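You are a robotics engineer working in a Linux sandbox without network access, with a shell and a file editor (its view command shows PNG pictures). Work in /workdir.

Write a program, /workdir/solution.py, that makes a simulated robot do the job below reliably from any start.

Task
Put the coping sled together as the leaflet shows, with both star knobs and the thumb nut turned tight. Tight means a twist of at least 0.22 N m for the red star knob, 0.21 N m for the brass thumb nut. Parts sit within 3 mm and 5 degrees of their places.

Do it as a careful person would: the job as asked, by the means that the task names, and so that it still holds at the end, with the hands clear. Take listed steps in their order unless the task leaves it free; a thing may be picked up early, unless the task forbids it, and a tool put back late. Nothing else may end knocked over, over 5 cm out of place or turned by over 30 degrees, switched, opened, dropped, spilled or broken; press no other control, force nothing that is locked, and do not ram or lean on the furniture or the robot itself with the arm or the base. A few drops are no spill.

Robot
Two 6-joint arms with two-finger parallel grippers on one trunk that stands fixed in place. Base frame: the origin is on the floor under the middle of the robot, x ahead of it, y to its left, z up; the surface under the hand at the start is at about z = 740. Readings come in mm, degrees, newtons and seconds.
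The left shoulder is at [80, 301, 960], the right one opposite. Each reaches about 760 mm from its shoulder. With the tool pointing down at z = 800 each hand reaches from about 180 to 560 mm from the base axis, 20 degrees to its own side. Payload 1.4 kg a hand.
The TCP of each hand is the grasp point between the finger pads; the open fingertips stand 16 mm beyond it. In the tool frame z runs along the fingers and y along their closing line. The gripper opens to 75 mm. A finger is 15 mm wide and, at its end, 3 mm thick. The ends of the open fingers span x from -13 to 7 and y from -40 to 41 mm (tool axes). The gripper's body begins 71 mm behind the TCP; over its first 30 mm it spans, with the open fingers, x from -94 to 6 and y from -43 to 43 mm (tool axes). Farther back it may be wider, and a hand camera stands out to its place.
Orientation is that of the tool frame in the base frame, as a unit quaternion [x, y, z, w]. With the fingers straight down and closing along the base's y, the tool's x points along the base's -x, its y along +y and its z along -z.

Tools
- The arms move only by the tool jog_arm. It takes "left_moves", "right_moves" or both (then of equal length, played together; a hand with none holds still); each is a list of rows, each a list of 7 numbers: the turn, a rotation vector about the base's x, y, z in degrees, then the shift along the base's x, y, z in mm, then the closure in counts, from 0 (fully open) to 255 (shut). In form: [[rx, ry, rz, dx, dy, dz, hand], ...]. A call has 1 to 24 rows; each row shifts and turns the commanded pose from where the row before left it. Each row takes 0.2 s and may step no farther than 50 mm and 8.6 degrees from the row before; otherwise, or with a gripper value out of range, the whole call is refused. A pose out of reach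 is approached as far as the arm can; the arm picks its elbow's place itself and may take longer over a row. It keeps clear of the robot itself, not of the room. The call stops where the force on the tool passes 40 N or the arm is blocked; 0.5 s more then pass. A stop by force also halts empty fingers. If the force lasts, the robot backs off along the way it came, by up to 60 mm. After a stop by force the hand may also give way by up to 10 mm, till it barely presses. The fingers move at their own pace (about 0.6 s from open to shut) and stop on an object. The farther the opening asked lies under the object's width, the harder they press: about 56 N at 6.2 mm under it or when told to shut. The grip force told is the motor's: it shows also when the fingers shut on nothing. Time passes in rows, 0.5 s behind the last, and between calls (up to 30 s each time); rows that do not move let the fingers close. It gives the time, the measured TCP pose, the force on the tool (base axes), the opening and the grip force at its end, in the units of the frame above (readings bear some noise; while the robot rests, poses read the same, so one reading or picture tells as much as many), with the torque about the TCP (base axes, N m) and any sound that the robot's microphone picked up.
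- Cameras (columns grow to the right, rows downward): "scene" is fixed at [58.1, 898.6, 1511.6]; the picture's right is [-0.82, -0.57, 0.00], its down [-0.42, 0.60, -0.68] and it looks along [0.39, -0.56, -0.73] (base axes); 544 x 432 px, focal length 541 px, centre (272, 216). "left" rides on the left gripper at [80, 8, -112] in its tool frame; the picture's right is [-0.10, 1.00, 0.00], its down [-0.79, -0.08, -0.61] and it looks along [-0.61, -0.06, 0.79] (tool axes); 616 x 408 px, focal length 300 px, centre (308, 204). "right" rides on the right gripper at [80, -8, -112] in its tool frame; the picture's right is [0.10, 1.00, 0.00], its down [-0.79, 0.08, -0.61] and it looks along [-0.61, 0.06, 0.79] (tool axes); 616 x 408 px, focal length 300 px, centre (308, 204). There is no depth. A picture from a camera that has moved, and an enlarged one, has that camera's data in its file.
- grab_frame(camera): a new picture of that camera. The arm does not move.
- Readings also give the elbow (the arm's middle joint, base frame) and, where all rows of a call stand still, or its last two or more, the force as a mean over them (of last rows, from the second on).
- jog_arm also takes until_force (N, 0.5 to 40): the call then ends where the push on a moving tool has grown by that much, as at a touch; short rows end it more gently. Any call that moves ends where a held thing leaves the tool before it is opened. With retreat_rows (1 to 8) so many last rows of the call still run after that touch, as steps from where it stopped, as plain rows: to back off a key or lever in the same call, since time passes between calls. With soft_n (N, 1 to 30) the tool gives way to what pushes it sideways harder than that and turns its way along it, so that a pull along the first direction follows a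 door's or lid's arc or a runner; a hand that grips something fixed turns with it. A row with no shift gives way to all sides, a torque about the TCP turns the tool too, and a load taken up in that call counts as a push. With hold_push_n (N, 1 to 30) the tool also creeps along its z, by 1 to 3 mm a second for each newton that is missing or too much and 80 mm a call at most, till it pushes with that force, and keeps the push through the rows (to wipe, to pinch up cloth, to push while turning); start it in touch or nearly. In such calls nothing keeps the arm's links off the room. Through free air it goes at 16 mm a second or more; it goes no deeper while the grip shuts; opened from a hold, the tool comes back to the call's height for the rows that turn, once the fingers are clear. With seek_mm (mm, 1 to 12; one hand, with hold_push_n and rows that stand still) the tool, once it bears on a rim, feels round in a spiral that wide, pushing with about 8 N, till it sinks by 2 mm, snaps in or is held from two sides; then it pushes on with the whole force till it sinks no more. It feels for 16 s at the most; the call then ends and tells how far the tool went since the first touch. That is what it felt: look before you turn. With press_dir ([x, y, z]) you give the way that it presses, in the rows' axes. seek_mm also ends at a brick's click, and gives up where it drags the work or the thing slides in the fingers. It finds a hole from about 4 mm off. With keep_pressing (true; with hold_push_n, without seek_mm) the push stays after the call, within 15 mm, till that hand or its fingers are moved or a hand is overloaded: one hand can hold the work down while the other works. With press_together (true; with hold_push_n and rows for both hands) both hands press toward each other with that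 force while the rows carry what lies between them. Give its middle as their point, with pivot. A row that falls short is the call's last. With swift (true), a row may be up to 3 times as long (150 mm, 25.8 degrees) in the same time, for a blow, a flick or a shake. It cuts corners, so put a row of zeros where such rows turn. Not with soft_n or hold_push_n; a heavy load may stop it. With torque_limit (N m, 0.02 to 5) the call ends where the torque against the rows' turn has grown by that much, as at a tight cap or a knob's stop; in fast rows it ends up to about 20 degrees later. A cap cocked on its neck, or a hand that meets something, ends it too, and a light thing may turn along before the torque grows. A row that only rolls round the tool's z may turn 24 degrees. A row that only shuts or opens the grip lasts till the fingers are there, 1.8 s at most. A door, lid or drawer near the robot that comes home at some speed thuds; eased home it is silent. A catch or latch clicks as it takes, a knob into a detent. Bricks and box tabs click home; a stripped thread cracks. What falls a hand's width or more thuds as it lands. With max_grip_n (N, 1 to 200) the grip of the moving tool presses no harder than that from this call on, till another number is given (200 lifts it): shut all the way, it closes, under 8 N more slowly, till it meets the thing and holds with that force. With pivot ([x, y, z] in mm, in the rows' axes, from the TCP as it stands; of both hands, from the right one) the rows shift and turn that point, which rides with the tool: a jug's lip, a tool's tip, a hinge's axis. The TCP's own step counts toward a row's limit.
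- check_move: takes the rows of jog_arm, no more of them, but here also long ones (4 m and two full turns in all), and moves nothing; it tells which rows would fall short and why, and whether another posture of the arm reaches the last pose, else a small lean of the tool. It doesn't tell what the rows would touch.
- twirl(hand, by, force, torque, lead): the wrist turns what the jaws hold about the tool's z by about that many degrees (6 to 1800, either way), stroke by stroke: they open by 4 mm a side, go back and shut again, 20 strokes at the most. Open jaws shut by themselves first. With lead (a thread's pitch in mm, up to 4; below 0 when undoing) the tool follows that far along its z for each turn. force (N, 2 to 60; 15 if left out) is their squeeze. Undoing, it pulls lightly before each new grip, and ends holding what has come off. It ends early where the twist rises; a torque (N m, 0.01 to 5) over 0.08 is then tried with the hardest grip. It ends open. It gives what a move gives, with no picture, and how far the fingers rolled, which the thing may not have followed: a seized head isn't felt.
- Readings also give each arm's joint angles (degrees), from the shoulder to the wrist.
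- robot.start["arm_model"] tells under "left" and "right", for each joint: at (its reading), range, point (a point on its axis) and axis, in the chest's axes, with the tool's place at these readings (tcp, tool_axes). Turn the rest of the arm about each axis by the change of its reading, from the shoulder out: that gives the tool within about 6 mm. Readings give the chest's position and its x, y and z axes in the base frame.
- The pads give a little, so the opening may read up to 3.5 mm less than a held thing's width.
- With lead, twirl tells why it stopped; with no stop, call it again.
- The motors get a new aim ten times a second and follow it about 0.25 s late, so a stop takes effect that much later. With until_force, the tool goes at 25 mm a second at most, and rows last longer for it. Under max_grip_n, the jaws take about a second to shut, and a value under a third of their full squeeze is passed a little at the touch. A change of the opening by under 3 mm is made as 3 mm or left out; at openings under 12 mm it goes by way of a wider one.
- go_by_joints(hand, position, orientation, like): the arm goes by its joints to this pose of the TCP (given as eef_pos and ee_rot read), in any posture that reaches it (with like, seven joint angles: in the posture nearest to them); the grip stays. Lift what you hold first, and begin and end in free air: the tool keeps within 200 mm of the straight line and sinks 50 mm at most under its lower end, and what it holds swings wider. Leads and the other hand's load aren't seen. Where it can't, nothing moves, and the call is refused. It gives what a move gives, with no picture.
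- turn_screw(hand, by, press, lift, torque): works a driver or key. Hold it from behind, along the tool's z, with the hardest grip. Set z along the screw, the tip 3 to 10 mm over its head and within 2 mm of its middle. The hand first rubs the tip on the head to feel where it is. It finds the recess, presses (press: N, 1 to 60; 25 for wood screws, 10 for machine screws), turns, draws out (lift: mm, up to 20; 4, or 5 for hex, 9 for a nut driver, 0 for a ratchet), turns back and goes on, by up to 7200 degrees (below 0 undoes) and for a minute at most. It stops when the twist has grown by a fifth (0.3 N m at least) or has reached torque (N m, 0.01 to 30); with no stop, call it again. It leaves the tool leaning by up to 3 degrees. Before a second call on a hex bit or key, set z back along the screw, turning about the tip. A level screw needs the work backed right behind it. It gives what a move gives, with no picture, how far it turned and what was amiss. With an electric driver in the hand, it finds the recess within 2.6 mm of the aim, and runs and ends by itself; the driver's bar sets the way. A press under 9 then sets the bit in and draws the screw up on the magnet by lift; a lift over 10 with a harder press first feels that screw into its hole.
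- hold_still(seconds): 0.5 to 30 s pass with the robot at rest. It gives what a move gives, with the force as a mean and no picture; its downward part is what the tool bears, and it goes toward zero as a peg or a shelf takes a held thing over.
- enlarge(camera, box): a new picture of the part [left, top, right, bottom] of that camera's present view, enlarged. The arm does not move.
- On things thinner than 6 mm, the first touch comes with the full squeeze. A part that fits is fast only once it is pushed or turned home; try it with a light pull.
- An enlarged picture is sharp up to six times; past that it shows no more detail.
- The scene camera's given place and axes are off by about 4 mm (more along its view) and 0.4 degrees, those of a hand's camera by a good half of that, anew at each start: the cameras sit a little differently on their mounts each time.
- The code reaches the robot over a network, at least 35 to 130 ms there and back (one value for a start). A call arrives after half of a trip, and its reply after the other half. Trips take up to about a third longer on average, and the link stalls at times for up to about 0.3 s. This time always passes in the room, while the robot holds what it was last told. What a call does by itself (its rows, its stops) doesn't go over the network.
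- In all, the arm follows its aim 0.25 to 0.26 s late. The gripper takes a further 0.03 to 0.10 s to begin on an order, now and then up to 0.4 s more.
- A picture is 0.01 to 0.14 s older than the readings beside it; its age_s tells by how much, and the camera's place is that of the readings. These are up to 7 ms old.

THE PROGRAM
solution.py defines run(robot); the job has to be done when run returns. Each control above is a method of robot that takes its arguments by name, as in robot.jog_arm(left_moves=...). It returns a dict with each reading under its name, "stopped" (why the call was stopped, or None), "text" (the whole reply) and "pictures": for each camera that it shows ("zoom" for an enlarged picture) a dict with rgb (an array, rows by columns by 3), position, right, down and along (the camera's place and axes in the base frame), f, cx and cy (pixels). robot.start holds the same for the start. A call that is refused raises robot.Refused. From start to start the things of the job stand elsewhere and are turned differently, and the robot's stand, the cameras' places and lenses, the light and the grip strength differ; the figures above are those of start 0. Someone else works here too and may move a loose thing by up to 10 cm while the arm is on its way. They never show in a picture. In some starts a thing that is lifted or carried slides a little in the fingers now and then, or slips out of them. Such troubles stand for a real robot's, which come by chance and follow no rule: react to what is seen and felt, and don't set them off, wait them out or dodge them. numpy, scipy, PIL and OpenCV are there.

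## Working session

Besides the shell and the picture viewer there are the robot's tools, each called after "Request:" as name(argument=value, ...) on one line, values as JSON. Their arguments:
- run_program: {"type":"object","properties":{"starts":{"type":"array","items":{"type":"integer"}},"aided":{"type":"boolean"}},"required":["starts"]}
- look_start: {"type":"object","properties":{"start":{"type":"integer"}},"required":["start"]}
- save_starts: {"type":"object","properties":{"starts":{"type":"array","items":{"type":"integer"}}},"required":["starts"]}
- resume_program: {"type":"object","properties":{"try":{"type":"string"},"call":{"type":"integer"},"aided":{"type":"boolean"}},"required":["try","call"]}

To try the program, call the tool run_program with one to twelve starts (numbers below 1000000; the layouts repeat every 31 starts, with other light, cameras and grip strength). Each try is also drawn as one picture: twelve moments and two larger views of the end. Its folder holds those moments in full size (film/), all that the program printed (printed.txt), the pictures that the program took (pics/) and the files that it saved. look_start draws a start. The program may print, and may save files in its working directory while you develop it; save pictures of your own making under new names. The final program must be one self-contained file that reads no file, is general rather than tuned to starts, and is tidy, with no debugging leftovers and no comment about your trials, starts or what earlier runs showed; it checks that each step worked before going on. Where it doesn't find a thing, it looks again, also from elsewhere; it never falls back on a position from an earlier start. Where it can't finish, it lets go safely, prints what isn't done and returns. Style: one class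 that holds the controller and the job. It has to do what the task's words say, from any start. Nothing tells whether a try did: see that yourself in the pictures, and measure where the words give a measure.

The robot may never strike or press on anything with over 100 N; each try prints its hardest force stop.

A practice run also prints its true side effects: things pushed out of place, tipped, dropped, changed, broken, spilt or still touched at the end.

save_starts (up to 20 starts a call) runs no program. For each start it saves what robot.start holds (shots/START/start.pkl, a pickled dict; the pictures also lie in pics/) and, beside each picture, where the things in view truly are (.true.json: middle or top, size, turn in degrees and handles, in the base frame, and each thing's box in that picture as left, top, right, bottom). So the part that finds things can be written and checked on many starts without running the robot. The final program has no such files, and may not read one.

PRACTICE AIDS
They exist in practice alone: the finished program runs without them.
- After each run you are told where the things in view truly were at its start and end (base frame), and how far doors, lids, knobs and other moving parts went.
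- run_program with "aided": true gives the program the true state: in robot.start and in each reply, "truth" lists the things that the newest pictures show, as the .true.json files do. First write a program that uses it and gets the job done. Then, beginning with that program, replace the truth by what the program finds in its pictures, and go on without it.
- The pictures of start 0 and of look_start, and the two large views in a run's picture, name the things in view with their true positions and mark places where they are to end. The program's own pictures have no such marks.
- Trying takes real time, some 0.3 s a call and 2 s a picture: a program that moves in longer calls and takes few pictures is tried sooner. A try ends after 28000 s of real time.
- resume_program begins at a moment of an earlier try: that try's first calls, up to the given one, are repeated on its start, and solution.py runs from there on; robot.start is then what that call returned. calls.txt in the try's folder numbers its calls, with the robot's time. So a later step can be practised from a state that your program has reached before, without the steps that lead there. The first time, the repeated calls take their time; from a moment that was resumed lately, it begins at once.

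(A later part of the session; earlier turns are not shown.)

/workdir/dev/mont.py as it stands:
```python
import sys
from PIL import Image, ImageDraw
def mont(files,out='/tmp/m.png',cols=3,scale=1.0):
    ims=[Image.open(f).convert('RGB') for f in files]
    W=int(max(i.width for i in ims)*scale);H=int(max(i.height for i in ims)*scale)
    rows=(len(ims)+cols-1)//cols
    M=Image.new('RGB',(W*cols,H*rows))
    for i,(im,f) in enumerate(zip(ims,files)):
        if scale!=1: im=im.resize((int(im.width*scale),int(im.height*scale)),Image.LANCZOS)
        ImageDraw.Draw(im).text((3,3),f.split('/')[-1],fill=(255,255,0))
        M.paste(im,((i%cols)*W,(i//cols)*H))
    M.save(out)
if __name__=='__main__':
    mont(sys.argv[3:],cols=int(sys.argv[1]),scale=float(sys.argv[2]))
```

Request:
run_program(starts=[15,1,5,7])

```text
start 15: the program ran to its end; ended at 147 s after 174 calls; force stops 0; side effects: cs guard is still touched; picture: runs/025_start15/film.png
truly, at the start (base frame, mm): green sled base middle [456.0, 262.0, 787.0], turned -81.0 degrees; cherry fence block middle [302.0, 207.0, 749.0], turned 24.0 degrees; black spacer middle [334.0, -30.0, 747.0], turned 47.0 degrees; thick steel washer middle [535.0, 62.0, 759.0], turned -86.0 degrees; cherry fence block middle [350.0, 485.0, 749.0], turned 111.0 degrees; black spacer middle [462.0, 95.0, 747.0], turned -161.0 degrees; thick steel washer middle [539.0, 2.0, 759.0], turned -86.0 degrees; blue clamp bar middle [373.0, 625.0, 745.0], turned 72.0 degrees; walnut grip middle [272.0, 109.0, 775.0], turned -17.0 degrees; orange chip guard middle [537.0, 514.0, 761.0], turned -9.0 degrees; red star knob middle [463.0, 31.0, 752.0], turned -53.0 degrees; red star knob middle [689.0,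 -65.0, 752.0], turned -67.0 degrees; brass thumb nut middle [461.0, -60.0, 748.0], turned 143.0 degrees; leaflet middle [683.0, 224.0, 873.0], turned -89.0 degrees; peg board middle [537.0, 32.0, 751.0], turned -86.0 degrees
truly, at the end (base frame, mm): green sled base middle [456.0, 262.0, 787.0], turned -81.0 degrees; cherry fence block middle [302.0, 207.0, 749.0], turned 24.0 degrees; black spacer middle [334.0, -30.0, 747.0], turned 47.0 degrees; thick steel washer middle [535.0, 62.0, 759.0], turned -86.0 degrees; cherry fence block middle [350.0, 485.0, 749.0], turned 111.0 degrees; black spacer middle [462.0, 95.0, 747.0], turned -161.0 degrees; thick steel washer middle [539.0, 2.0, 759.0], turned -86.0 degrees; walnut grip middle [272.0, 109.0, 775.0], turned -17.0 degrees; orange chip guard middle [522.0, 293.0, 793.0], turned -81.0 degrees; red star knob middle [463.0, 31.0, 752.0], turned -53.0 degrees; red star knob middle [689.0, -65.0, 752.0], turned -67.0 degrees; brass thumb nut middle [461.0, -60.0, 748.0], turned 143.0 degrees; leaflet middle [683.0, 224.0, 873.0], turned -89.0 degrees; peg board middle [537.0, 32.0, 751.0], turned -86.0 degrees; red rosette middle [215.0, -710.0, 753.0], turned 180.0 degrees; notched maple strip middle [145.0, -730.0, 749.0], turned -90.0 degrees

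start 1: the program ran to its end; ended at 300 s after 341 calls; force stops 0; side effects: cs bar is still touched; picture: runs/025_start1/film.png
truly, at the start (base frame, mm): green sled base middle [431.0, 152.0, 787.0], turned -33.0 degrees; cherry fence block middle [297.0, 389.0, 749.0], turned -10.0 degrees; black spacer middle [407.0, -238.0, 747.0], turned 31.0 degrees; thick steel washer middle [370.0, -51.0, 759.0], turned -93.0 degrees; cherry fence block middle [393.0, 434.0, 749.0], turned 74.0 degrees; black spacer middle [537.0, -14.0, 747.0], turned -97.0 degrees; thick steel washer middle [367.0, -111.0, 759.0], turned -93.0 degrees; blue clamp bar middle [396.0, 547.0, 745.0], turned -45.0 degrees; walnut grip middle [297.0, -210.0, 775.0], turned 72.0 degrees; orange chip guard middle [500.0, 433.0, 761.0], turned 102.0 degrees; red star knob middle [615.0, -147.0, 752.0], turned 31.0 degrees; red star knob middle [304.0, -106.0, 752.0], turned 74.0 degrees; brass thumb nut middle [521.0, -94.0, 748.0], turned -39.0 degrees; peg board middle [368.0, -81.0, 751.0], turned -93.0 degrees; leaflet middle [694.0, 184.0, 873.0], turned -90.0 degrees
truly, at the end (base frame, mm): green sled base middle [431.0, 152.0, 787.0], turned -33.0 degrees; cherry fence block middle [425.0, 141.0, 761.0], turned -34.0 degrees; black spacer middle [425.0, 142.0, 777.0], turned 9.0 degrees; thick steel washer middle [370.0, -51.0, 759.0], turned -93.0 degrees; cherry fence block middle [345.0, 194.0, 761.0], turned 147.0 degrees; black spacer middle [345.0, 194.0, 777.0], turned -11.0 degrees; thick steel washer middle [367.0, -111.0, 759.0], turned -93.0 degrees; blue clamp bar middle [382.0, 170.0, 825.0], turned -33.0 degrees; walnut grip middle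 [297.0, -210.0, 775.0], turned 72.0 degrees; orange chip guard middle [465.0, 204.0, 773.0], turned -33.0 degrees; red star knob middle [615.0, -147.0, 752.0], turned 31.0 degrees; red star knob middle [304.0, -106.0, 752.0], turned 74.0 degrees; peg board middle [368.0, -81.0, 751.0], turned -93.0 degrees; leaflet middle [694.0, 184.0, 873.0], turned -90.0 degrees; red rosette middle [215.0, -760.0, 753.0], turned -180.0 degrees; notched maple strip middle [145.0, -780.0, 749.0], turned -90.0 degrees

start 5: the program crashed; ended at 116 s after 123 calls; force stops 0; side effects: none; picture: runs/025_start5/film.png
truly, at the start (base frame, mm): green sled base middle [386.0, 147.0, 787.0], turned -172.0 degrees; cherry fence block middle [455.0, 338.0, 749.0], turned 37.0 degrees; black spacer middle [447.0, -207.0, 747.0], turned -23.0 degrees; thick steel washer middle [282.0, -3.0, 759.0], turned -89.0 degrees; cherry fence block middle [291.0, 276.0, 749.0], turned -97.0 degrees; black spacer middle [368.0, -74.0, 747.0], turned -124.0 degrees; thick steel washer middle [282.0, -63.0, 759.0], turned -89.0 degrees; blue clamp bar middle [393.0, 487.0, 745.0], turned -60.0 degrees; walnut grip middle [250.0, -276.0, 775.0], turned -80.0 degrees; orange chip guard middle [268.0, 454.0, 761.0], turned -95.0 degrees; red star knob middle [420.0, -64.0, 752.0], turned -91.0 degrees; red star knob middle [436.0, -362.0, 752.0], turned -172.0 degrees; brass thumb nut middle [519.0, -230.0, 748.0], turned 179.0 degrees; peg board middle [282.0, -33.0, 751.0], turned -89.0 degrees; leaflet middle [644.0, 84.0, 873.0], turned -90.0 degrees
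truly, at the end (base frame, mm): green sled base middle [387.0, 147.0, 787.0], turned -172.0 degrees; cherry fence block middle [479.0, 172.0, 761.0], turned 8.0 degrees; black spacer middle [447.0, -207.0, 747.0], turned -23.0 degrees; thick steel washer middle [282.0, -3.0, 759.0], turned -89.0 degrees; cherry fence block middle [291.0, 276.0, 749.0], turned -97.0 degrees; black spacer middle [368.0, -74.0, 747.0], turned -124.0 degrees; thick steel washer middle [282.0, -63.0, 759.0], turned -89.0 degrees; blue clamp bar middle [393.0, 487.0, 745.0], turned -60.0 degrees; walnut grip middle [250.0, -276.0, 775.0], turned -80.0 degrees; orange chip guard middle [396.0, 86.0, 773.0], turned -172.0 degrees; red star knob middle [420.0, -64.0, 752.0], turned -91.0 degrees; red star knob middle [436.0, -362.0, 752.0], turned -172.0 degrees; brass thumb nut middle [519.0, -230.0, 748.0], turned 179.0 degrees; peg board middle [282.0, -33.0, 751.0], turned -89.0 degrees; leaflet middle [644.0, 84.0, 873.0], turned -90.0 degrees; red rosette middle [165.0, -860.0, 753.0], turned 180.0 degrees
Traceback (most recent call last):
  File "solution.py", line 1569, in run
    if not S.take(part,way):
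           ~~~~~~^^^^^^^^^^
  File "solution.py", line 1331, in take
    self.move(arm, shift(0, 0, 10) @ part.pose @ grasp, hold=2)
    ~~~~~~~~~^^^^^^^^^^^^^^^^^^^^^^^^^^^^^^^^^^^^^^^^^^^^^^^^^^
  File "solution.py", line 1240, in move
    return all(q is not None for q in path) and self.drive(arm, path, pace, **options)
                                                ~~~~~~~~~~^^^^^^^^^^^^^^^^^^^^^^^^^^^^
  File "solution.py", line 840, in drive
    done = self.play(arm, commands, hold, **options)
  File "solution.py", line 825, in play
    self.take_over(arm)
    ~~~~~~~~~~~~~~^^^^^
  File "solution.py", line 806, in take_over
    self.read(self.robot.go_by_joints(
              ~~~~~~~~~~~~~~~~~~~~~~~^
  File "solution.py", line 1470, in g
    s.last=f(**k);s.n+=1;s.note(s.last);s.clock=s.last.get('clock',s.clock)
           ~^^^^^
Refused: it found no way there; nothing moved

start 7: the program ran to its end; ended at 268 s after 318 calls; force stops 0; side effects: cs bar is still touched; picture: runs/025_start7/film.png
truly, at the start (base frame, mm): green sled base middle [457.0, 202.0, 787.0], turned -93.0 degrees; cherry fence block middle [315.0, 394.0, 749.0], turned 84.0 degrees; black spacer middle [299.0, 244.0, 747.0], turned 174.0 degrees; thick steel washer middle [474.0, -5.0, 759.0], turned -107.0 degrees; cherry fence block middle [454.0, 531.0, 749.0], turned 165.0 degrees; black spacer middle [307.0, -12.0, 747.0], turned -17.0 degrees; thick steel washer middle [456.0, -62.0, 759.0], turned -107.0 degrees; blue clamp bar middle [334.0, 571.0, 745.0], turned -142.0 degrees; walnut grip middle [307.0, 120.0, 775.0], turned 116.0 degrees; orange chip guard middle [482.0, 400.0, 761.0], turned 170.0 degrees; red star knob middle [621.0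, -160.0, 752.0], turned -45.0 degrees; red star knob middle [583.0, -65.0, 752.0], turned -53.0 degrees; brass thumb nut middle [412.0, -178.0, 748.0], turned 166.0 degrees; peg board middle [465.0, -33.0, 751.0], turned -107.0 degrees; red rosette middle [215.0, -710.0, 753.0], turned 180.0 degrees; leaflet middle [688.0, 200.0, 873.0], turned -88.0 degrees
truly, at the end (base frame, mm): green sled base middle [457.0, 202.0, 787.0], turned -93.0 degrees; cherry fence block middle [445.0, 203.0, 761.0], turned 87.0 degrees; thick steel washer middle [474.0, -5.0, 759.0], turned -107.0 degrees; cherry fence block middle [450.0, 297.0, 761.0], turned 87.0 degrees; black spacer middle [450.0, 297.0, 777.0], turned 8.0 degrees; thick steel washer middle [456.0, -62.0, 759.0], turned -107.0 degrees; blue clamp bar middle [449.0, 255.0, 824.0], turned 87.0 degrees; walnut grip middle [307.0, 120.0, 775.0], turned 116.0 degrees; orange chip guard middle [482.0, 400.0, 761.0], turned 170.0 degrees; red star knob middle [621.0, -160.0, 752.0], turned -45.0 degrees; red star knob middle [583.0, -65.0, 752.0], turned -53.0 degrees; brass thumb nut middle [412.0, -178.0, 748.0], turned 166.0 degrees; leaflet middle [688.0, 200.0, 873.0], turned -88.0 degrees; peg board middle [465.0, -33.0, 751.0], turned -107.0 degrees; red rosette middle [215.0, -710.0, 753.0], turned 180.0 degrees; notched maple strip middle [145.0, -730.0, 749.0], turned -90.0 degrees
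```

```bash
cd /workdir && grep -n "lower" dev/trace.py; for s in 15; do echo == $s; cut -c1-170 runs/025_start$s/log.txt | grep -v "want" | head -70; done
```

```text
== 15
True [457.38 263.54 278.99] [('chip guard', array([539., 517., 741.])), ('fence block', array([303., 207., 742.])), ('fence block', array([350., 488., 740.])), ('spacer',
[36 42s] plan chip guard ('left', 15, np.int64(0), np.float64(2.5), True, array([516.64, 272.91, 752.  ]), -81)
[40 52s] measure_loose sh 0.82/0.52 n 233 d [-1.5 -1.2  0.3  3.8 -0.8 -6.6]
[42 55s] measure_loose sh 0.86/0.56 n 218 d [-1.9  0.7 -0.2 16.  -1.1 -0. ]
[45 58s] measure_held False w 5.3 sh 0.49/0.19 n 108 d [ 0.7  0.7 -0.1 -1.9  1.1 13. ]
take failed
[47 61s] plan chip guard ('left', 15, np.int64(0), np.float64(3.0), True, array([516.64, 272.91, 752.  ]), -81)
take failed
[49 63s] plan chip guard ('left', 15, np.int64(0), np.float64(2.5), True, array([516.64, 272.91, 752.  ]), -81)
[52 65s] measure_loose sh 0.69/0.39 n 241 d [-1.3 -0.4  0.1 28.1 -0.6 -4.8]
[54 68s] measure_loose sh 0.58/0.28 n 195 d [ -1.5  -0.    0.  -17.8  -0.1  -0.1]
[57 71s] measure_held True w 5.3 sh 0.92/0.42 n 96 d [-0.2  0.8 -0.8  3.3 -2.8 11.9]
[62 72s] measure_held True w 5.3 sh 0.92/0.24 n 123 d [-0.2 -0.7  0.2  0.2  0.1  0.8]
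[64 77s] measure_held True w 5.3 sh 0.89/0.24 n 90 d [ 0.   0.1  0.  -0.   0.   0.5]
[66 77s] misfit z12 [ -0.1  -0.5   0.3  -0.9  -0.2 -29.3] | sh 0.97/0.96 n 140 d [ 0.2 -0.2  0.2  1.  -1.4  0.6]
[69 79s] misfit z23 [-0.  -0.   0.2 -0.9  0.4 -6.9] | sh 0.94/0.96 n 95 d [ 0.1 -0.1  0.   0.4 -0.1  0.7]
[72 80s] misfit z23 [-0.3  0.5 -0.4 -3.9 -0.3 -6.6] | sh 0.92/1.00 n 94 d [ 0.1 -0.2 -0.1  1.3 -0.2  0.9]
[75 82s] misfit z23 [-0.3 -0.1 -0.1 -0.  -0.7 -4.3] | sh 0.90/0.91 n 124 d [ 0.2 -0.2 -0.1  2.   0.4  0.8]
[78 83s] misfit z23 [-0.1 -0.1 -0.  -0.2  0.2 -4.6] | sh 0.95/0.96 n 130 d [ 0.1 -0.  -0.   1.6  0.  -0. ]
[81 84s] misfit z23 [ 0.   1.1 -0.1 -7.6  0.9 -9.3] | sh 0.92/0.96 n 95 d [ 0.1  0.1 -0.   0.4 -0.   0.1]
[84 86s] misfit z23 [-0.1  0.1 -0.1 -0.9  0.2 -5.1] | sh 0.95/0.96 n 95 d [ 0.  -0.1  0.   0.4  0.4  0.5]
[87 87s] misfit z23 [-0.1  0.5 -0.1 -3.4  0.3 -6.7] | sh 0.89/0.96 n 91 d [-0.1 -0.2  0.1  0.5 -0.1 -0.1]
[87 87s] aim 0.8723040144185987
[91 90s] misfit z24 [-0.1  0.2 -0.1 -2.8  0.3 -3.4] | sh 0.92/0.96 n 91 d [-0.1 -0.2  0.   0.5 -0.7 -0.6]
[94 94s] misfit z24 [-0.5  0.5 -0.2 -3.9 -0.5 -3.1] | sh 0.92/0.96 n 91 d [ 0.  -0.  -0.1 -0.4  0.2 -0.9]
[97 96s] misfit z23 [-0.5  0.1 -0.3 -4.   3.3 -4.5] | sh 0.90/0.92 n 94 d [ 0.1 -0.1 -0.1  0.   0.   0.5]
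[100 97s] misfit z23 [-1.3 -0.3  0.1  0.4  0.4 -4. ] | sh 0.98/0.95 n 134 d [ 0.1 -0.   0.   0.2  0.4 -0. ]
[103 98s] misfit z23 [-1.3 -0.1  0.1 -0.5  0.4 -4.7] | sh 0.87/0.95 n 118 d [ 0.1 -0.1  0.1  0.7  0.5  0.3]
[106 100s] misfit z23 [-1.2  0.7 -0.  -5.6  0.8 -7.9] | sh 0.89/1.00 n 94 d [-0.1 -0.1  0.   0.3 -0.6 -0.2]
[109 101s] misfit z23 [-1.5 -0.1  0.  -0.6 -0.2 -4.8] | sh 0.80/1.00 n 109 d [0.1 0.  0.  0.6 0.4 0.2]
[112 102s] misfit z23 [-1.5  0.   0.  -1.5  0.1 -5.3] | sh 0.90/0.91 n 91 d [-0.  -0.   0.   0.2  0.1  0.3]
[112 102s] aim 0.6971773920286028
[116 105s] misfit z24 [-1.3  0.1 -0.  -2.1  0.5 -0.5] | sh 0.89/0.95 n 89 d [-0.1  0.   0.  -0.5 -0.2 -0.4]
[119 109s] misfit z24 [ -1.5   2.6   0.8 -14.3  -0.3   4.1] | sh 0.91/0.96 n 89 d [-0.1  0.  -0.   0.1 -1.   0.1]
[122 111s] misfit z23 [ -1.5   2.3   0.8 -15.1  -0.4  -6.3] | sh 0.90/0.96 n 92 d [ 0.  -0.  -0.   0.5  0.1  0.6]
[125 112s] misfit z23 [-1.4  1.1 -0.3 -5.  -0.  -6.3] | sh 0.93/1.00 n 96 d [ 0.1  0.  -0.1  0.1  0.5  0.4]
[128 114s] misfit z23 [-1.5  1.   0.1 -4.4 -0.  -6. ] | sh 0.91/1.00 n 93 d [ 0.1  0.  -0.1  0.3  0.6  0.3]
[131 115s] misfit z23 [-1.5  1.   0.1 -4.4 -0.1 -6.3] | sh 0.92/0.96 n 94 d [-0.   0.   0.  -0.   0.   0.3]
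[134 116s] misfit z23 [-1.4  1.1  0.  -3.5 -0.  -7.5] | sh 0.90/1.00 n 92 d [-0.1 -0.   0.   0.1 -0.4  0.5]
[134 116s] aim 0.9855532741678864
[138 119s] misfit z24 [-1.2  0.5  0.1 -1.6  0.8 -0.3] | sh 0.88/0.95 n 89 d [-0.1  0.2  0.  -0.5 -0.2 -0.8]
[141 123s] misfit z24 [-1.   1.9  0.1 -8.4  1.5 -0.1] | sh 0.89/1.00 n 92 d [ 0.   0.  -0.1 -0.5  0.1 -0.6]
[144 125s] misfit z23 [ -1.    1.9   0.1 -10.5   1.6  -7.4] | sh 0.89/0.96 n 92 d [ 0.1  0.  -0.   0.2  0.2  0.3]
[147 126s] misfit z23 [-1.5  0.9  0.1 -0.6 -0.2 -6.7] | sh 0.92/1.00 n 90 d [ 0.1  0.  -0.1  0.2  0.6  0. ]
[150 128s] misfit z23 [-1.5  1.4  0.1 -4.  -0.1 -8.8] | sh 0.91/0.96 n 92 d [ 0.1 -0.  -0.1  0.5  0.4 -0.2]
[150 128s] aim 1.1486216435650052
[154 130s] misfit z24 [-1.4  0.7  0.1 -2.   0.3 -0.3] | sh 0.90/0.95 n 90 d [-0.1  0.1  0.  -0.4 -0.2 -0.5]
[157 134s] misfit z24 [-1.   2.1  0.2 -8.7  1.3  0. ] | sh 0.92/0.96 n 93 d [-0.   0.  -0.1 -0.3  0.1 -0.4]
[160 136s] misfit z23 [ -1.    2.2   0.2 -10.8   1.3  -7.5] | sh 0.91/1.00 n 94 d [ 0.  -0.  -0.   0.3 -0.1  0.3]
[163 138s] misfit z23 [-1.1  0.8 -0.2 -4.3  1.  -7.9] | sh 0.90/1.00 n 95 d [-0.1  0.  -0.  -0.7 -0.5 -0.3]
[166 139s] misfit z23 [-1.4  0.5 -0.1 -2.8  0.2 -6.9] | sh 0.90/0.92 n 92 d [ 0.   0.   0.  -0.5  0.1 -0.3]
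[166 139s] aim 0.9038665746242813
[170 142s] misfit z24 [-1.2  0.2 -0.1 -1.9  0.6 -0.3] | sh 0.90/1.00 n 90 d [-0.   0.1  0.1 -0.8  0.1 -0.6]
[173 146s] misfit z24 [-1.   1.3 -0.1 -7.6  1.4  0.1] | sh 0.89/0.92 n 92 d [ 0.   0.   0.  -0.8  0.  -0.2]
thread_on failed
```

```bash
cd /workdir && for s in 1 7; do echo == $s; cut -c1-170 runs/025_start$s/log.txt | grep -v "want" | tail -32; done; tail -8 runs/025_start5/log.txt | cut -c1-400;  head -5 runs/025_start7/log.txt | cut -c1-700
```

```text
== 1
[258 237s] measure_loose sh 0.64/0.73 n 41 d [ 0.1 -0.2  2.9 -0.1 -0.8  0.9]
[260 239s] measure_loose sh 0.45/0.35 n 29 d [ 0.2 -0.1 -0.1 -1.9 -0.6  1.4]
[263 242s] measure_held True w 18.6 sh 0.60/0.42 n 18 d [ 0.7 -0.1  0.  -0.3 -0.2  0.9]
[265 244s] measure_held True w 18.6 sh 0.78/0.80 n 25 d [-0.1  0.  -0.  -0.1 -0.6  0.4]
[267 248s] measure_held True w 18.6 sh 1.00/1.00 n 32 d [-0.1 -0.  -0.  -0.1 -0.4  0.2]
[269 248s] misfit z30 [  1.   -1.3   0.    9.3  -1.8 -64.7] | sh 0.90/0.87 n 35 d [ 0.1 -0.7 -0.8  5.9 -3.3 -0.2]
[272 250s] misfit fmt error AttributeError("'NoneType' object has no attribute 'round'")
[275 251s] misfit z74 [ 0.3 -0.1  0.  -2.4 -2.5 -8.1] | sh 0.60/0.49 n 39 d [ 0.5 -0.2  0.4 -0.2 -1.1  1.9]
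[278 252s] misfit z74 [  0.1  -0.2   0.   -3.1  -3.2 -10.3] | sh 0.62/0.51 n 39 d [ 0.3 -0.2  0.2  0.  -1.4  0.9]
[281 254s] misfit z74 [ -0.1  -0.4   0.   -2.6  -3.7 -10.3] | sh 0.62/0.50 n 38 d [-0.1 -0.1  0.2 -0.5 -2.8 -0.6]
[284 256s] misfit z74 [ -0.   -0.4  -0.   -2.8  -3.5 -10.3] | sh 0.61/0.50 n 38 d [-0.  -0.   0.1 -0.7 -1.9 -0.6]
[287 257s] misfit z74 [ -0.   -0.4   0.   -2.8  -3.5 -10.2] | sh 0.61/0.51 n 38 d [-0.  -0.1  0.1 -0.8 -1.4 -0.4]
[290 258s] misfit z74 [ -0.   -0.4   0.   -2.8  -3.5 -10.1] | sh 0.61/0.51 n 38 d [-0.  -0.   0.1 -1.  -1.2 -0.3]
[293 260s] misfit z74 [ 0.4 -0.8  0.  -1.1 -1.7 -6.9] | sh 0.61/0.50 n 39 d [ 0.  -0.1  0.2 -0.9 -0.7  0. ]
[293 260s] aim 0.7131367368019963
[297 263s] misfit z75 [ 1.3 -1.6 -0.   0.5  0.4 13.6] | sh 0.62/0.54 n 43 d [ 0.4 -0.   0.2 -0.8  0.7  2.9]
[299 266s] lower fmt error TypeError("<lambda>() missing 1 required positional argument: 'h'")
[301 266s] misfit z30 [ 0.3 -0.3  0.  -0.2  0.5 -1.3] | sh 0.93/0.92 n 40 d [ 0.2 -0.  -0.2 -0.1  0.2 -0.2]
[304 270s] plan clamp bar ('left', 15, np.int64(180), np.float64(2.5), True, array([385.82, 174.7 , 784.  ]), 147)
[308 279s] measure_loose sh 0.95/0.97 n 129 d [-0.4 -1.2 -0.1 -0.5  0.   0.3]
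[310 281s] measure_loose sh 0.96/0.95 n 130 d [ 0.3 -0.7  0.1  2.5 -0.2  2.2]
[313 284s] measure_held True w 29.3 sh 0.82/0.22 n 78 d [ 0.3 -0.6 -0.1  0.6 -0.1 -0.3]
[318 286s] measure_held True w 29.3 sh 0.82/0.22 n 86 d [-0.2  1.   0.2  4.  -0.3  1.4]
[320 290s] measure_held True w 29.3 sh 0.95/0.94 n 89 d [ 0.4 -1.2 -0.2 -4.   0.2 -1.3]
[322 290s] misfit z44 [ -0.2  -1.6   0.2  -2.1   2.6 -49.9] | sh 0.63/1.00 n 62 d [ 0.   0.4 -0.2 -0.2 -2.1 -0.3]
[325 292s] misfit fmt error AttributeError("'NoneType' object has no attribute 'round'")
[328 293s] misfit fmt error AttributeError("'NoneType' object has no attribute 'round'")
[331 294s] misfit fmt error AttributeError("'NoneType' object has no attribute 'round'")
[334 296s] misfit fmt error AttributeError("'NoneType' object has no attribute 'round'")
[337 297s] misfit z74 [-1.1 -1.6  0.   9.4 -4.2 -6.8] | sh 0.61/0.54 n 57 d [-0.2  0.1  0.1  1.5 -0.9  0.4]
[340 299s] misfit fmt error AttributeError("'NoneType' object has no attribute 'round'")
thread_on failed
== 7
[235 214s] misfit z75 [ 0.3  1.   0.3 -5.7  2.9  1.3] | sh 0.90/0.00 n 141 d [-0.1  0.1 -0.  -1.2 -0.1 -0.5]
[238 215s] misfit z74 [ 0.2  0.2  0.3 -2.7  1.5 -2.6] | sh 0.78/0.00 n 143 d [-0.   0.1 -0.  -1.3 -0.2  0.4]
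[241 217s] misfit z74 [-0.1 -0.2 -0.1 -0.8  0.3 -4.3] | sh 0.81/0.00 n 144 d [ 0.   0.  -0.2 -0.3 -0.3 -0.4]
[244 218s] misfit z74 [-0.1  0.   0.3 -1.3  0.1 -4.5] | sh 0.77/0.00 n 142 d [ 0.   0.  -0.1 -0.5  0.   0.2]
[244 218s] aim 0.6638446373127461
[248 221s] misfit z75 [-0.2 -0.5  0.4  0.   0.2 -0.2] | sh 0.89/0.00 n 139 d [-0.1  0.1 -0.  -0.9 -0.2 -0.3]
[251 225s] misfit z75 [ 0.2  1.1  0.6 -7.3  1.6 -0.1] | sh 0.90/0.00 n 140 d [-0.1  0.  -0.1 -0.7 -0.4 -0.3]
[254 226s] misfit z74 [ 0.1  1.   0.6 -6.3  1.9 -6.8] | sh 0.88/0.00 n 139 d [-0.   0.1 -0.1 -0.9  0.2 -0.5]
[257 228s] misfit z74 [-0.5  0.9 -0.3 -5.2 -0.6 -7.9] | sh 0.82/0.00 n 142 d [ 0.1 -0.1 -0.2  0.3 -0.   0.2]
[260 229s] misfit z74 [-0.3  0.7 -0.2 -2.3  0.  -8. ] | sh 0.76/0.00 n 140 d [ 0.1  0.  -0.2 -0.1  0.1  0.1]
[263 231s] misfit z74 [-0.3  0.8  0.3 -2.6 -0.  -7.9] | sh 0.78/0.00 n 145 d [-0.   0.1 -0.1 -0.6 -0.1 -0.2]
[263 231s] aim 1.1722271613746378
[267 234s] misfit z75 [-0.4 -0.3  0.4  0.1 -0.2 -0.2] | sh 0.75/0.00 n 138 d [-0.   0.1 -0.1 -0.5 -0.2 -0.3]
[270 238s] misfit z75 [-0.1  0.5  0.6 -3.1  1.2  0.2] | sh 0.92/0.00 n 143 d [-0.  -0.  -0.1 -0.4 -0.  -0.2]
[273 239s] misfit z74 [-0.1  0.4  0.6 -2.2  0.8 -6.3] | sh 0.77/0.00 n 143 d [-0.   0.1 -0.  -0.7 -0.  -0. ]
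[276 240s] misfit z74 [-0.4  0.4  0.2 -2.1 -0.4 -6.3] | sh 0.81/0.00 n 141 d [ 0.1 -0.1 -0.1  0.6  0.2  0.5]
[279 242s] misfit z74 [-0.1  0.3  0.2 -2.   0.9 -6.5] | sh 0.78/0.00 n 147 d [ 0.1 -0.  -0.  -0.2  0.2  0.3]
[282 243s] misfit z74 [-0.2  0.3  0.2 -2.   0.6 -6.4] | sh 0.89/0.00 n 144 d [ 0.1 -0.1 -0.   0.1  0.4  0.3]
[282 243s] aim 0.952099352581125
[286 246s] misfit z75 [-0.3 -0.5  0.2  0.1  0.7 -0. ] | sh 0.77/0.00 n 141 d [-0.1 -0.  -0.  -0.2 -0.4 -0.4]
[289 250s] misfit z75 [-0.3 -0.1  0.5 -1.8  0.8 -0. ] | sh 0.90/0.00 n 139 d [-0.  -0.1 -0.  -0.1  0.1 -0.2]
[292 252s] misfit z74 [-0.2 -0.1  0.5 -1.4  0.6 -6.5] | sh 0.77/0.00 n 141 d [-0.   0.1 -0.  -0.3 -0.3 -0. ]
[295 253s] misfit z74 [-0.2  0.1  0.4 -1.9  0.9 -6.6] | sh 0.76/0.00 n 142 d [ 0.   0.1 -0.  -0.6  0.1  0.3]
[298 254s] misfit z74 [-0.7  0.1  0.3 -2.  -0.3 -6.7] | sh 0.79/0.00 n 147 d [ 0.  -0.1 -0.   0.1  0.1  0.4]
[301 256s] misfit z74 [-0.6  0.1  0.4 -2.1 -0.6 -6.7] | sh 0.76/0.00 n 142 d [ 0.  -0.   0.   0.3  0.1  0.3]
[304 257s] misfit z74 [-0.6  0.2  0.4 -2.1 -0.4 -6.8] | sh 0.77/0.00 n 143 d [-0.   0.   0.1  0.   0.   0.2]
[307 259s] misfit z74 [-0.1  0.1  0.4 -1.8  1.8 -6.8] | sh 0.84/0.00 n 146 d [-0.   0.   0.  -0.1  0.2  0.1]
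[310 260s] misfit z74 [-0.9  0.2  0.3 -2.1 -0.3 -6.8] | sh 0.77/0.00 n 142 d [-0.  -0.2  0.   0.1 -0.   0.2]
[310 260s] aim 1.0122318679657523
[314 263s] misfit z75 [-0.9 -0.7  0.4 -0.2 -1.  -0.4] | sh 0.77/0.00 n 141 d [-0.1  0.   0.  -0.1 -0.5 -0.4]
[317 267s] misfit z75 [-0.8 -0.3  0.6 -1.9 -1.2  0. ] | sh 0.90/0.00 n 137 d [-0.   0.1 -0.   0.4 -0.1 -0.4]
thread_on failed
[105 98s] misfit z74 [-0.2  0.8  0.1 -2.6  0.6 -7.8] | sh 0.99/1.00 n 83 d [ 0.  -0.1  0.2  0.2 -1.1  0. ]
[105 98s] aim 1.087510632867907
[109 101s] misfit z75 [-0.4 -0.1  0.1 -0.9  0.1  4.3] | sh 1.00/1.00 n 87 d [ 0.2 -0.   0.  -0.3 -0.4  0.1]
[113 107s] lower fmt error TypeError("<lambda>() missing 1 required positional argument: 'h'")
[115 107s] misfit z12 [-0.1 -0.1 -0.3 -0.6 -0.6 -2.2] | sh 0.99/1.00 n 92 d [ 0.1 -0.  -0.2  0.4  0.2 -0.4]
[118 110s] plan fence block ('left', 15, np.int64(180), np.float64(5.4), True, array([383.09, 161.71, 752.  ]), 99)
[121 114s] measure_loose sh 1.00/1.00 n 120 d [-0.1 -0.2 -0.1  0.4  0.   0.4]
   #122 jog_arm: left hand out of reach, approached as far as the arm can: row 4 (row 4: the arm would meet the robot's body; short by 7.0 mm and 0.0 degrees)
True [457.43 203.03 267.24] [('chip guard', array([483., 405., 738.])), ('fence block', array([453., 534., 741.])), ('fence block', array([313., 396., 742.])), ('spacer', array([307., -13., 737.])), ('spacer', array([299., 245., 737.])), ('clamp bar', array([332., 574., 739.])), ('washer', array([456., -63., 759.])), ('washer', array([473.,  -5., 759.])), ('star knob', array([584., -66., 742.])), ('star knob', array([ 623., -163.,  741.])), ('walnut grip', array([307., 120., 741.])), ('thumb nut', array([ 413., -180.,  740.]))]
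[36 44s] plan chip guard ('left', 15, np.int64(180), np.float64(4.4), True, array([517.36, 200.14, 752.  ]), -93)
[40 55s] measure_loose sh 0.67/0.82 n 97 d [-0.2 -0.5  0.1  0.3  0.  -0.5]
take failed
[40 55s] plan chip guard ('left', 15, np.int64(0), np.float64(2.9), True, array([517.36, 200.14, 752.  ]), -93)
```

```bash
cd /workdir && grep -n "lower\|'aim'" dev/trace.py | cut -c1-200; head -20 runs/025_start7/log.txt | cut -c1-150; python3 dev/mont.py 3 0.8 runs/025_start15/f0040_guard.jpg runs/025_start15/f0042_guard.jpg runs/025_start15/f0052_guard.jpg runs/025_start1/f0258*.jpg runs/025_start1/f0281*.jpg runs/025_start1/f0328*.jpg runs/025_start7/f0040*.jpg runs/025_start7/f0310*.jpg runs/025_start7/f0314*.jpg
```

```text
True [457.43 203.03 267.24] [('chip guard', array([483., 405., 738.])), ('fence block', array([453., 534., 741.])), ('fence block', array([313., 396.,
[36 44s] plan chip guard ('left', 15, np.int64(180), np.float64(4.4), True, array([517.36, 200.14, 752.  ]), -93)
[40 55s] measure_loose sh 0.67/0.82 n 97 d [-0.2 -0.5  0.1  0.3  0.  -0.5]
take failed
[40 55s] plan chip guard ('left', 15, np.int64(0), np.float64(2.9), True, array([517.36, 200.14, 752.  ]), -93)
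[43 56s] measure_loose sh 1.00/1.00 n 171 d [-0.   0.2 -0.   0.1 -0.   0.1]
take failed
[43 56s] plan chip guard ('left', 15, np.int64(180), np.float64(4.4), True, array([517.36, 200.14, 752.  ]), -93)
[46 58s] measure_loose sh 0.68/0.82 n 99 d [ 0.5 -0.4  0.  -0.7  0.2  1.1]
take failed
[46 58s] plan chip guard ('left', 15, np.int64(0), np.float64(2.9), True, array([517.36, 200.14, 752.  ]), -93)
[49 60s] measure_loose sh 1.00/1.00 n 174 d [-0.   0.2 -0.   0.3  0.   0.5]
take failed
[49 60s] plan fence block ('left', 15, np.int64(0), np.float64(2.6), True, array([450.03, 298.5 , 752.  ]), -3)
[52 64s] measure_loose sh 1.00/1.00 n 120 d [-0.2 -0.3 -0.  -0.5 -0.3  0.6]
[54 66s] measure_loose sh 1.00/1.00 n 120 d [-0.2 -0.4  0.   0.6  0.6 -0.2]
[57 69s] measure_held True w 25.2 sh 1.00/1.00 n 78 d [-0.9 -0.3 -0.3 -0.4 -1.  -0.4]
[62 71s] measure_held True w 25.2 sh 1.00/1.00 n 95 d [-0.1 -0.  -0.  -0.  -0.  -0. ]
[64 75s] measure_held True w 25.2 sh 0.97/0.98 n 76 d [-0.  -0.  -0.1  0.  -0.  -0.1]
[66 75s] misfit z12 [  0.2  -0.4   0.1   0.3   2.1 -84.2] | sh 0.98/0.99 n 134 d [ 0.2  0.   0.  -0.3  0.5  0.8]
```

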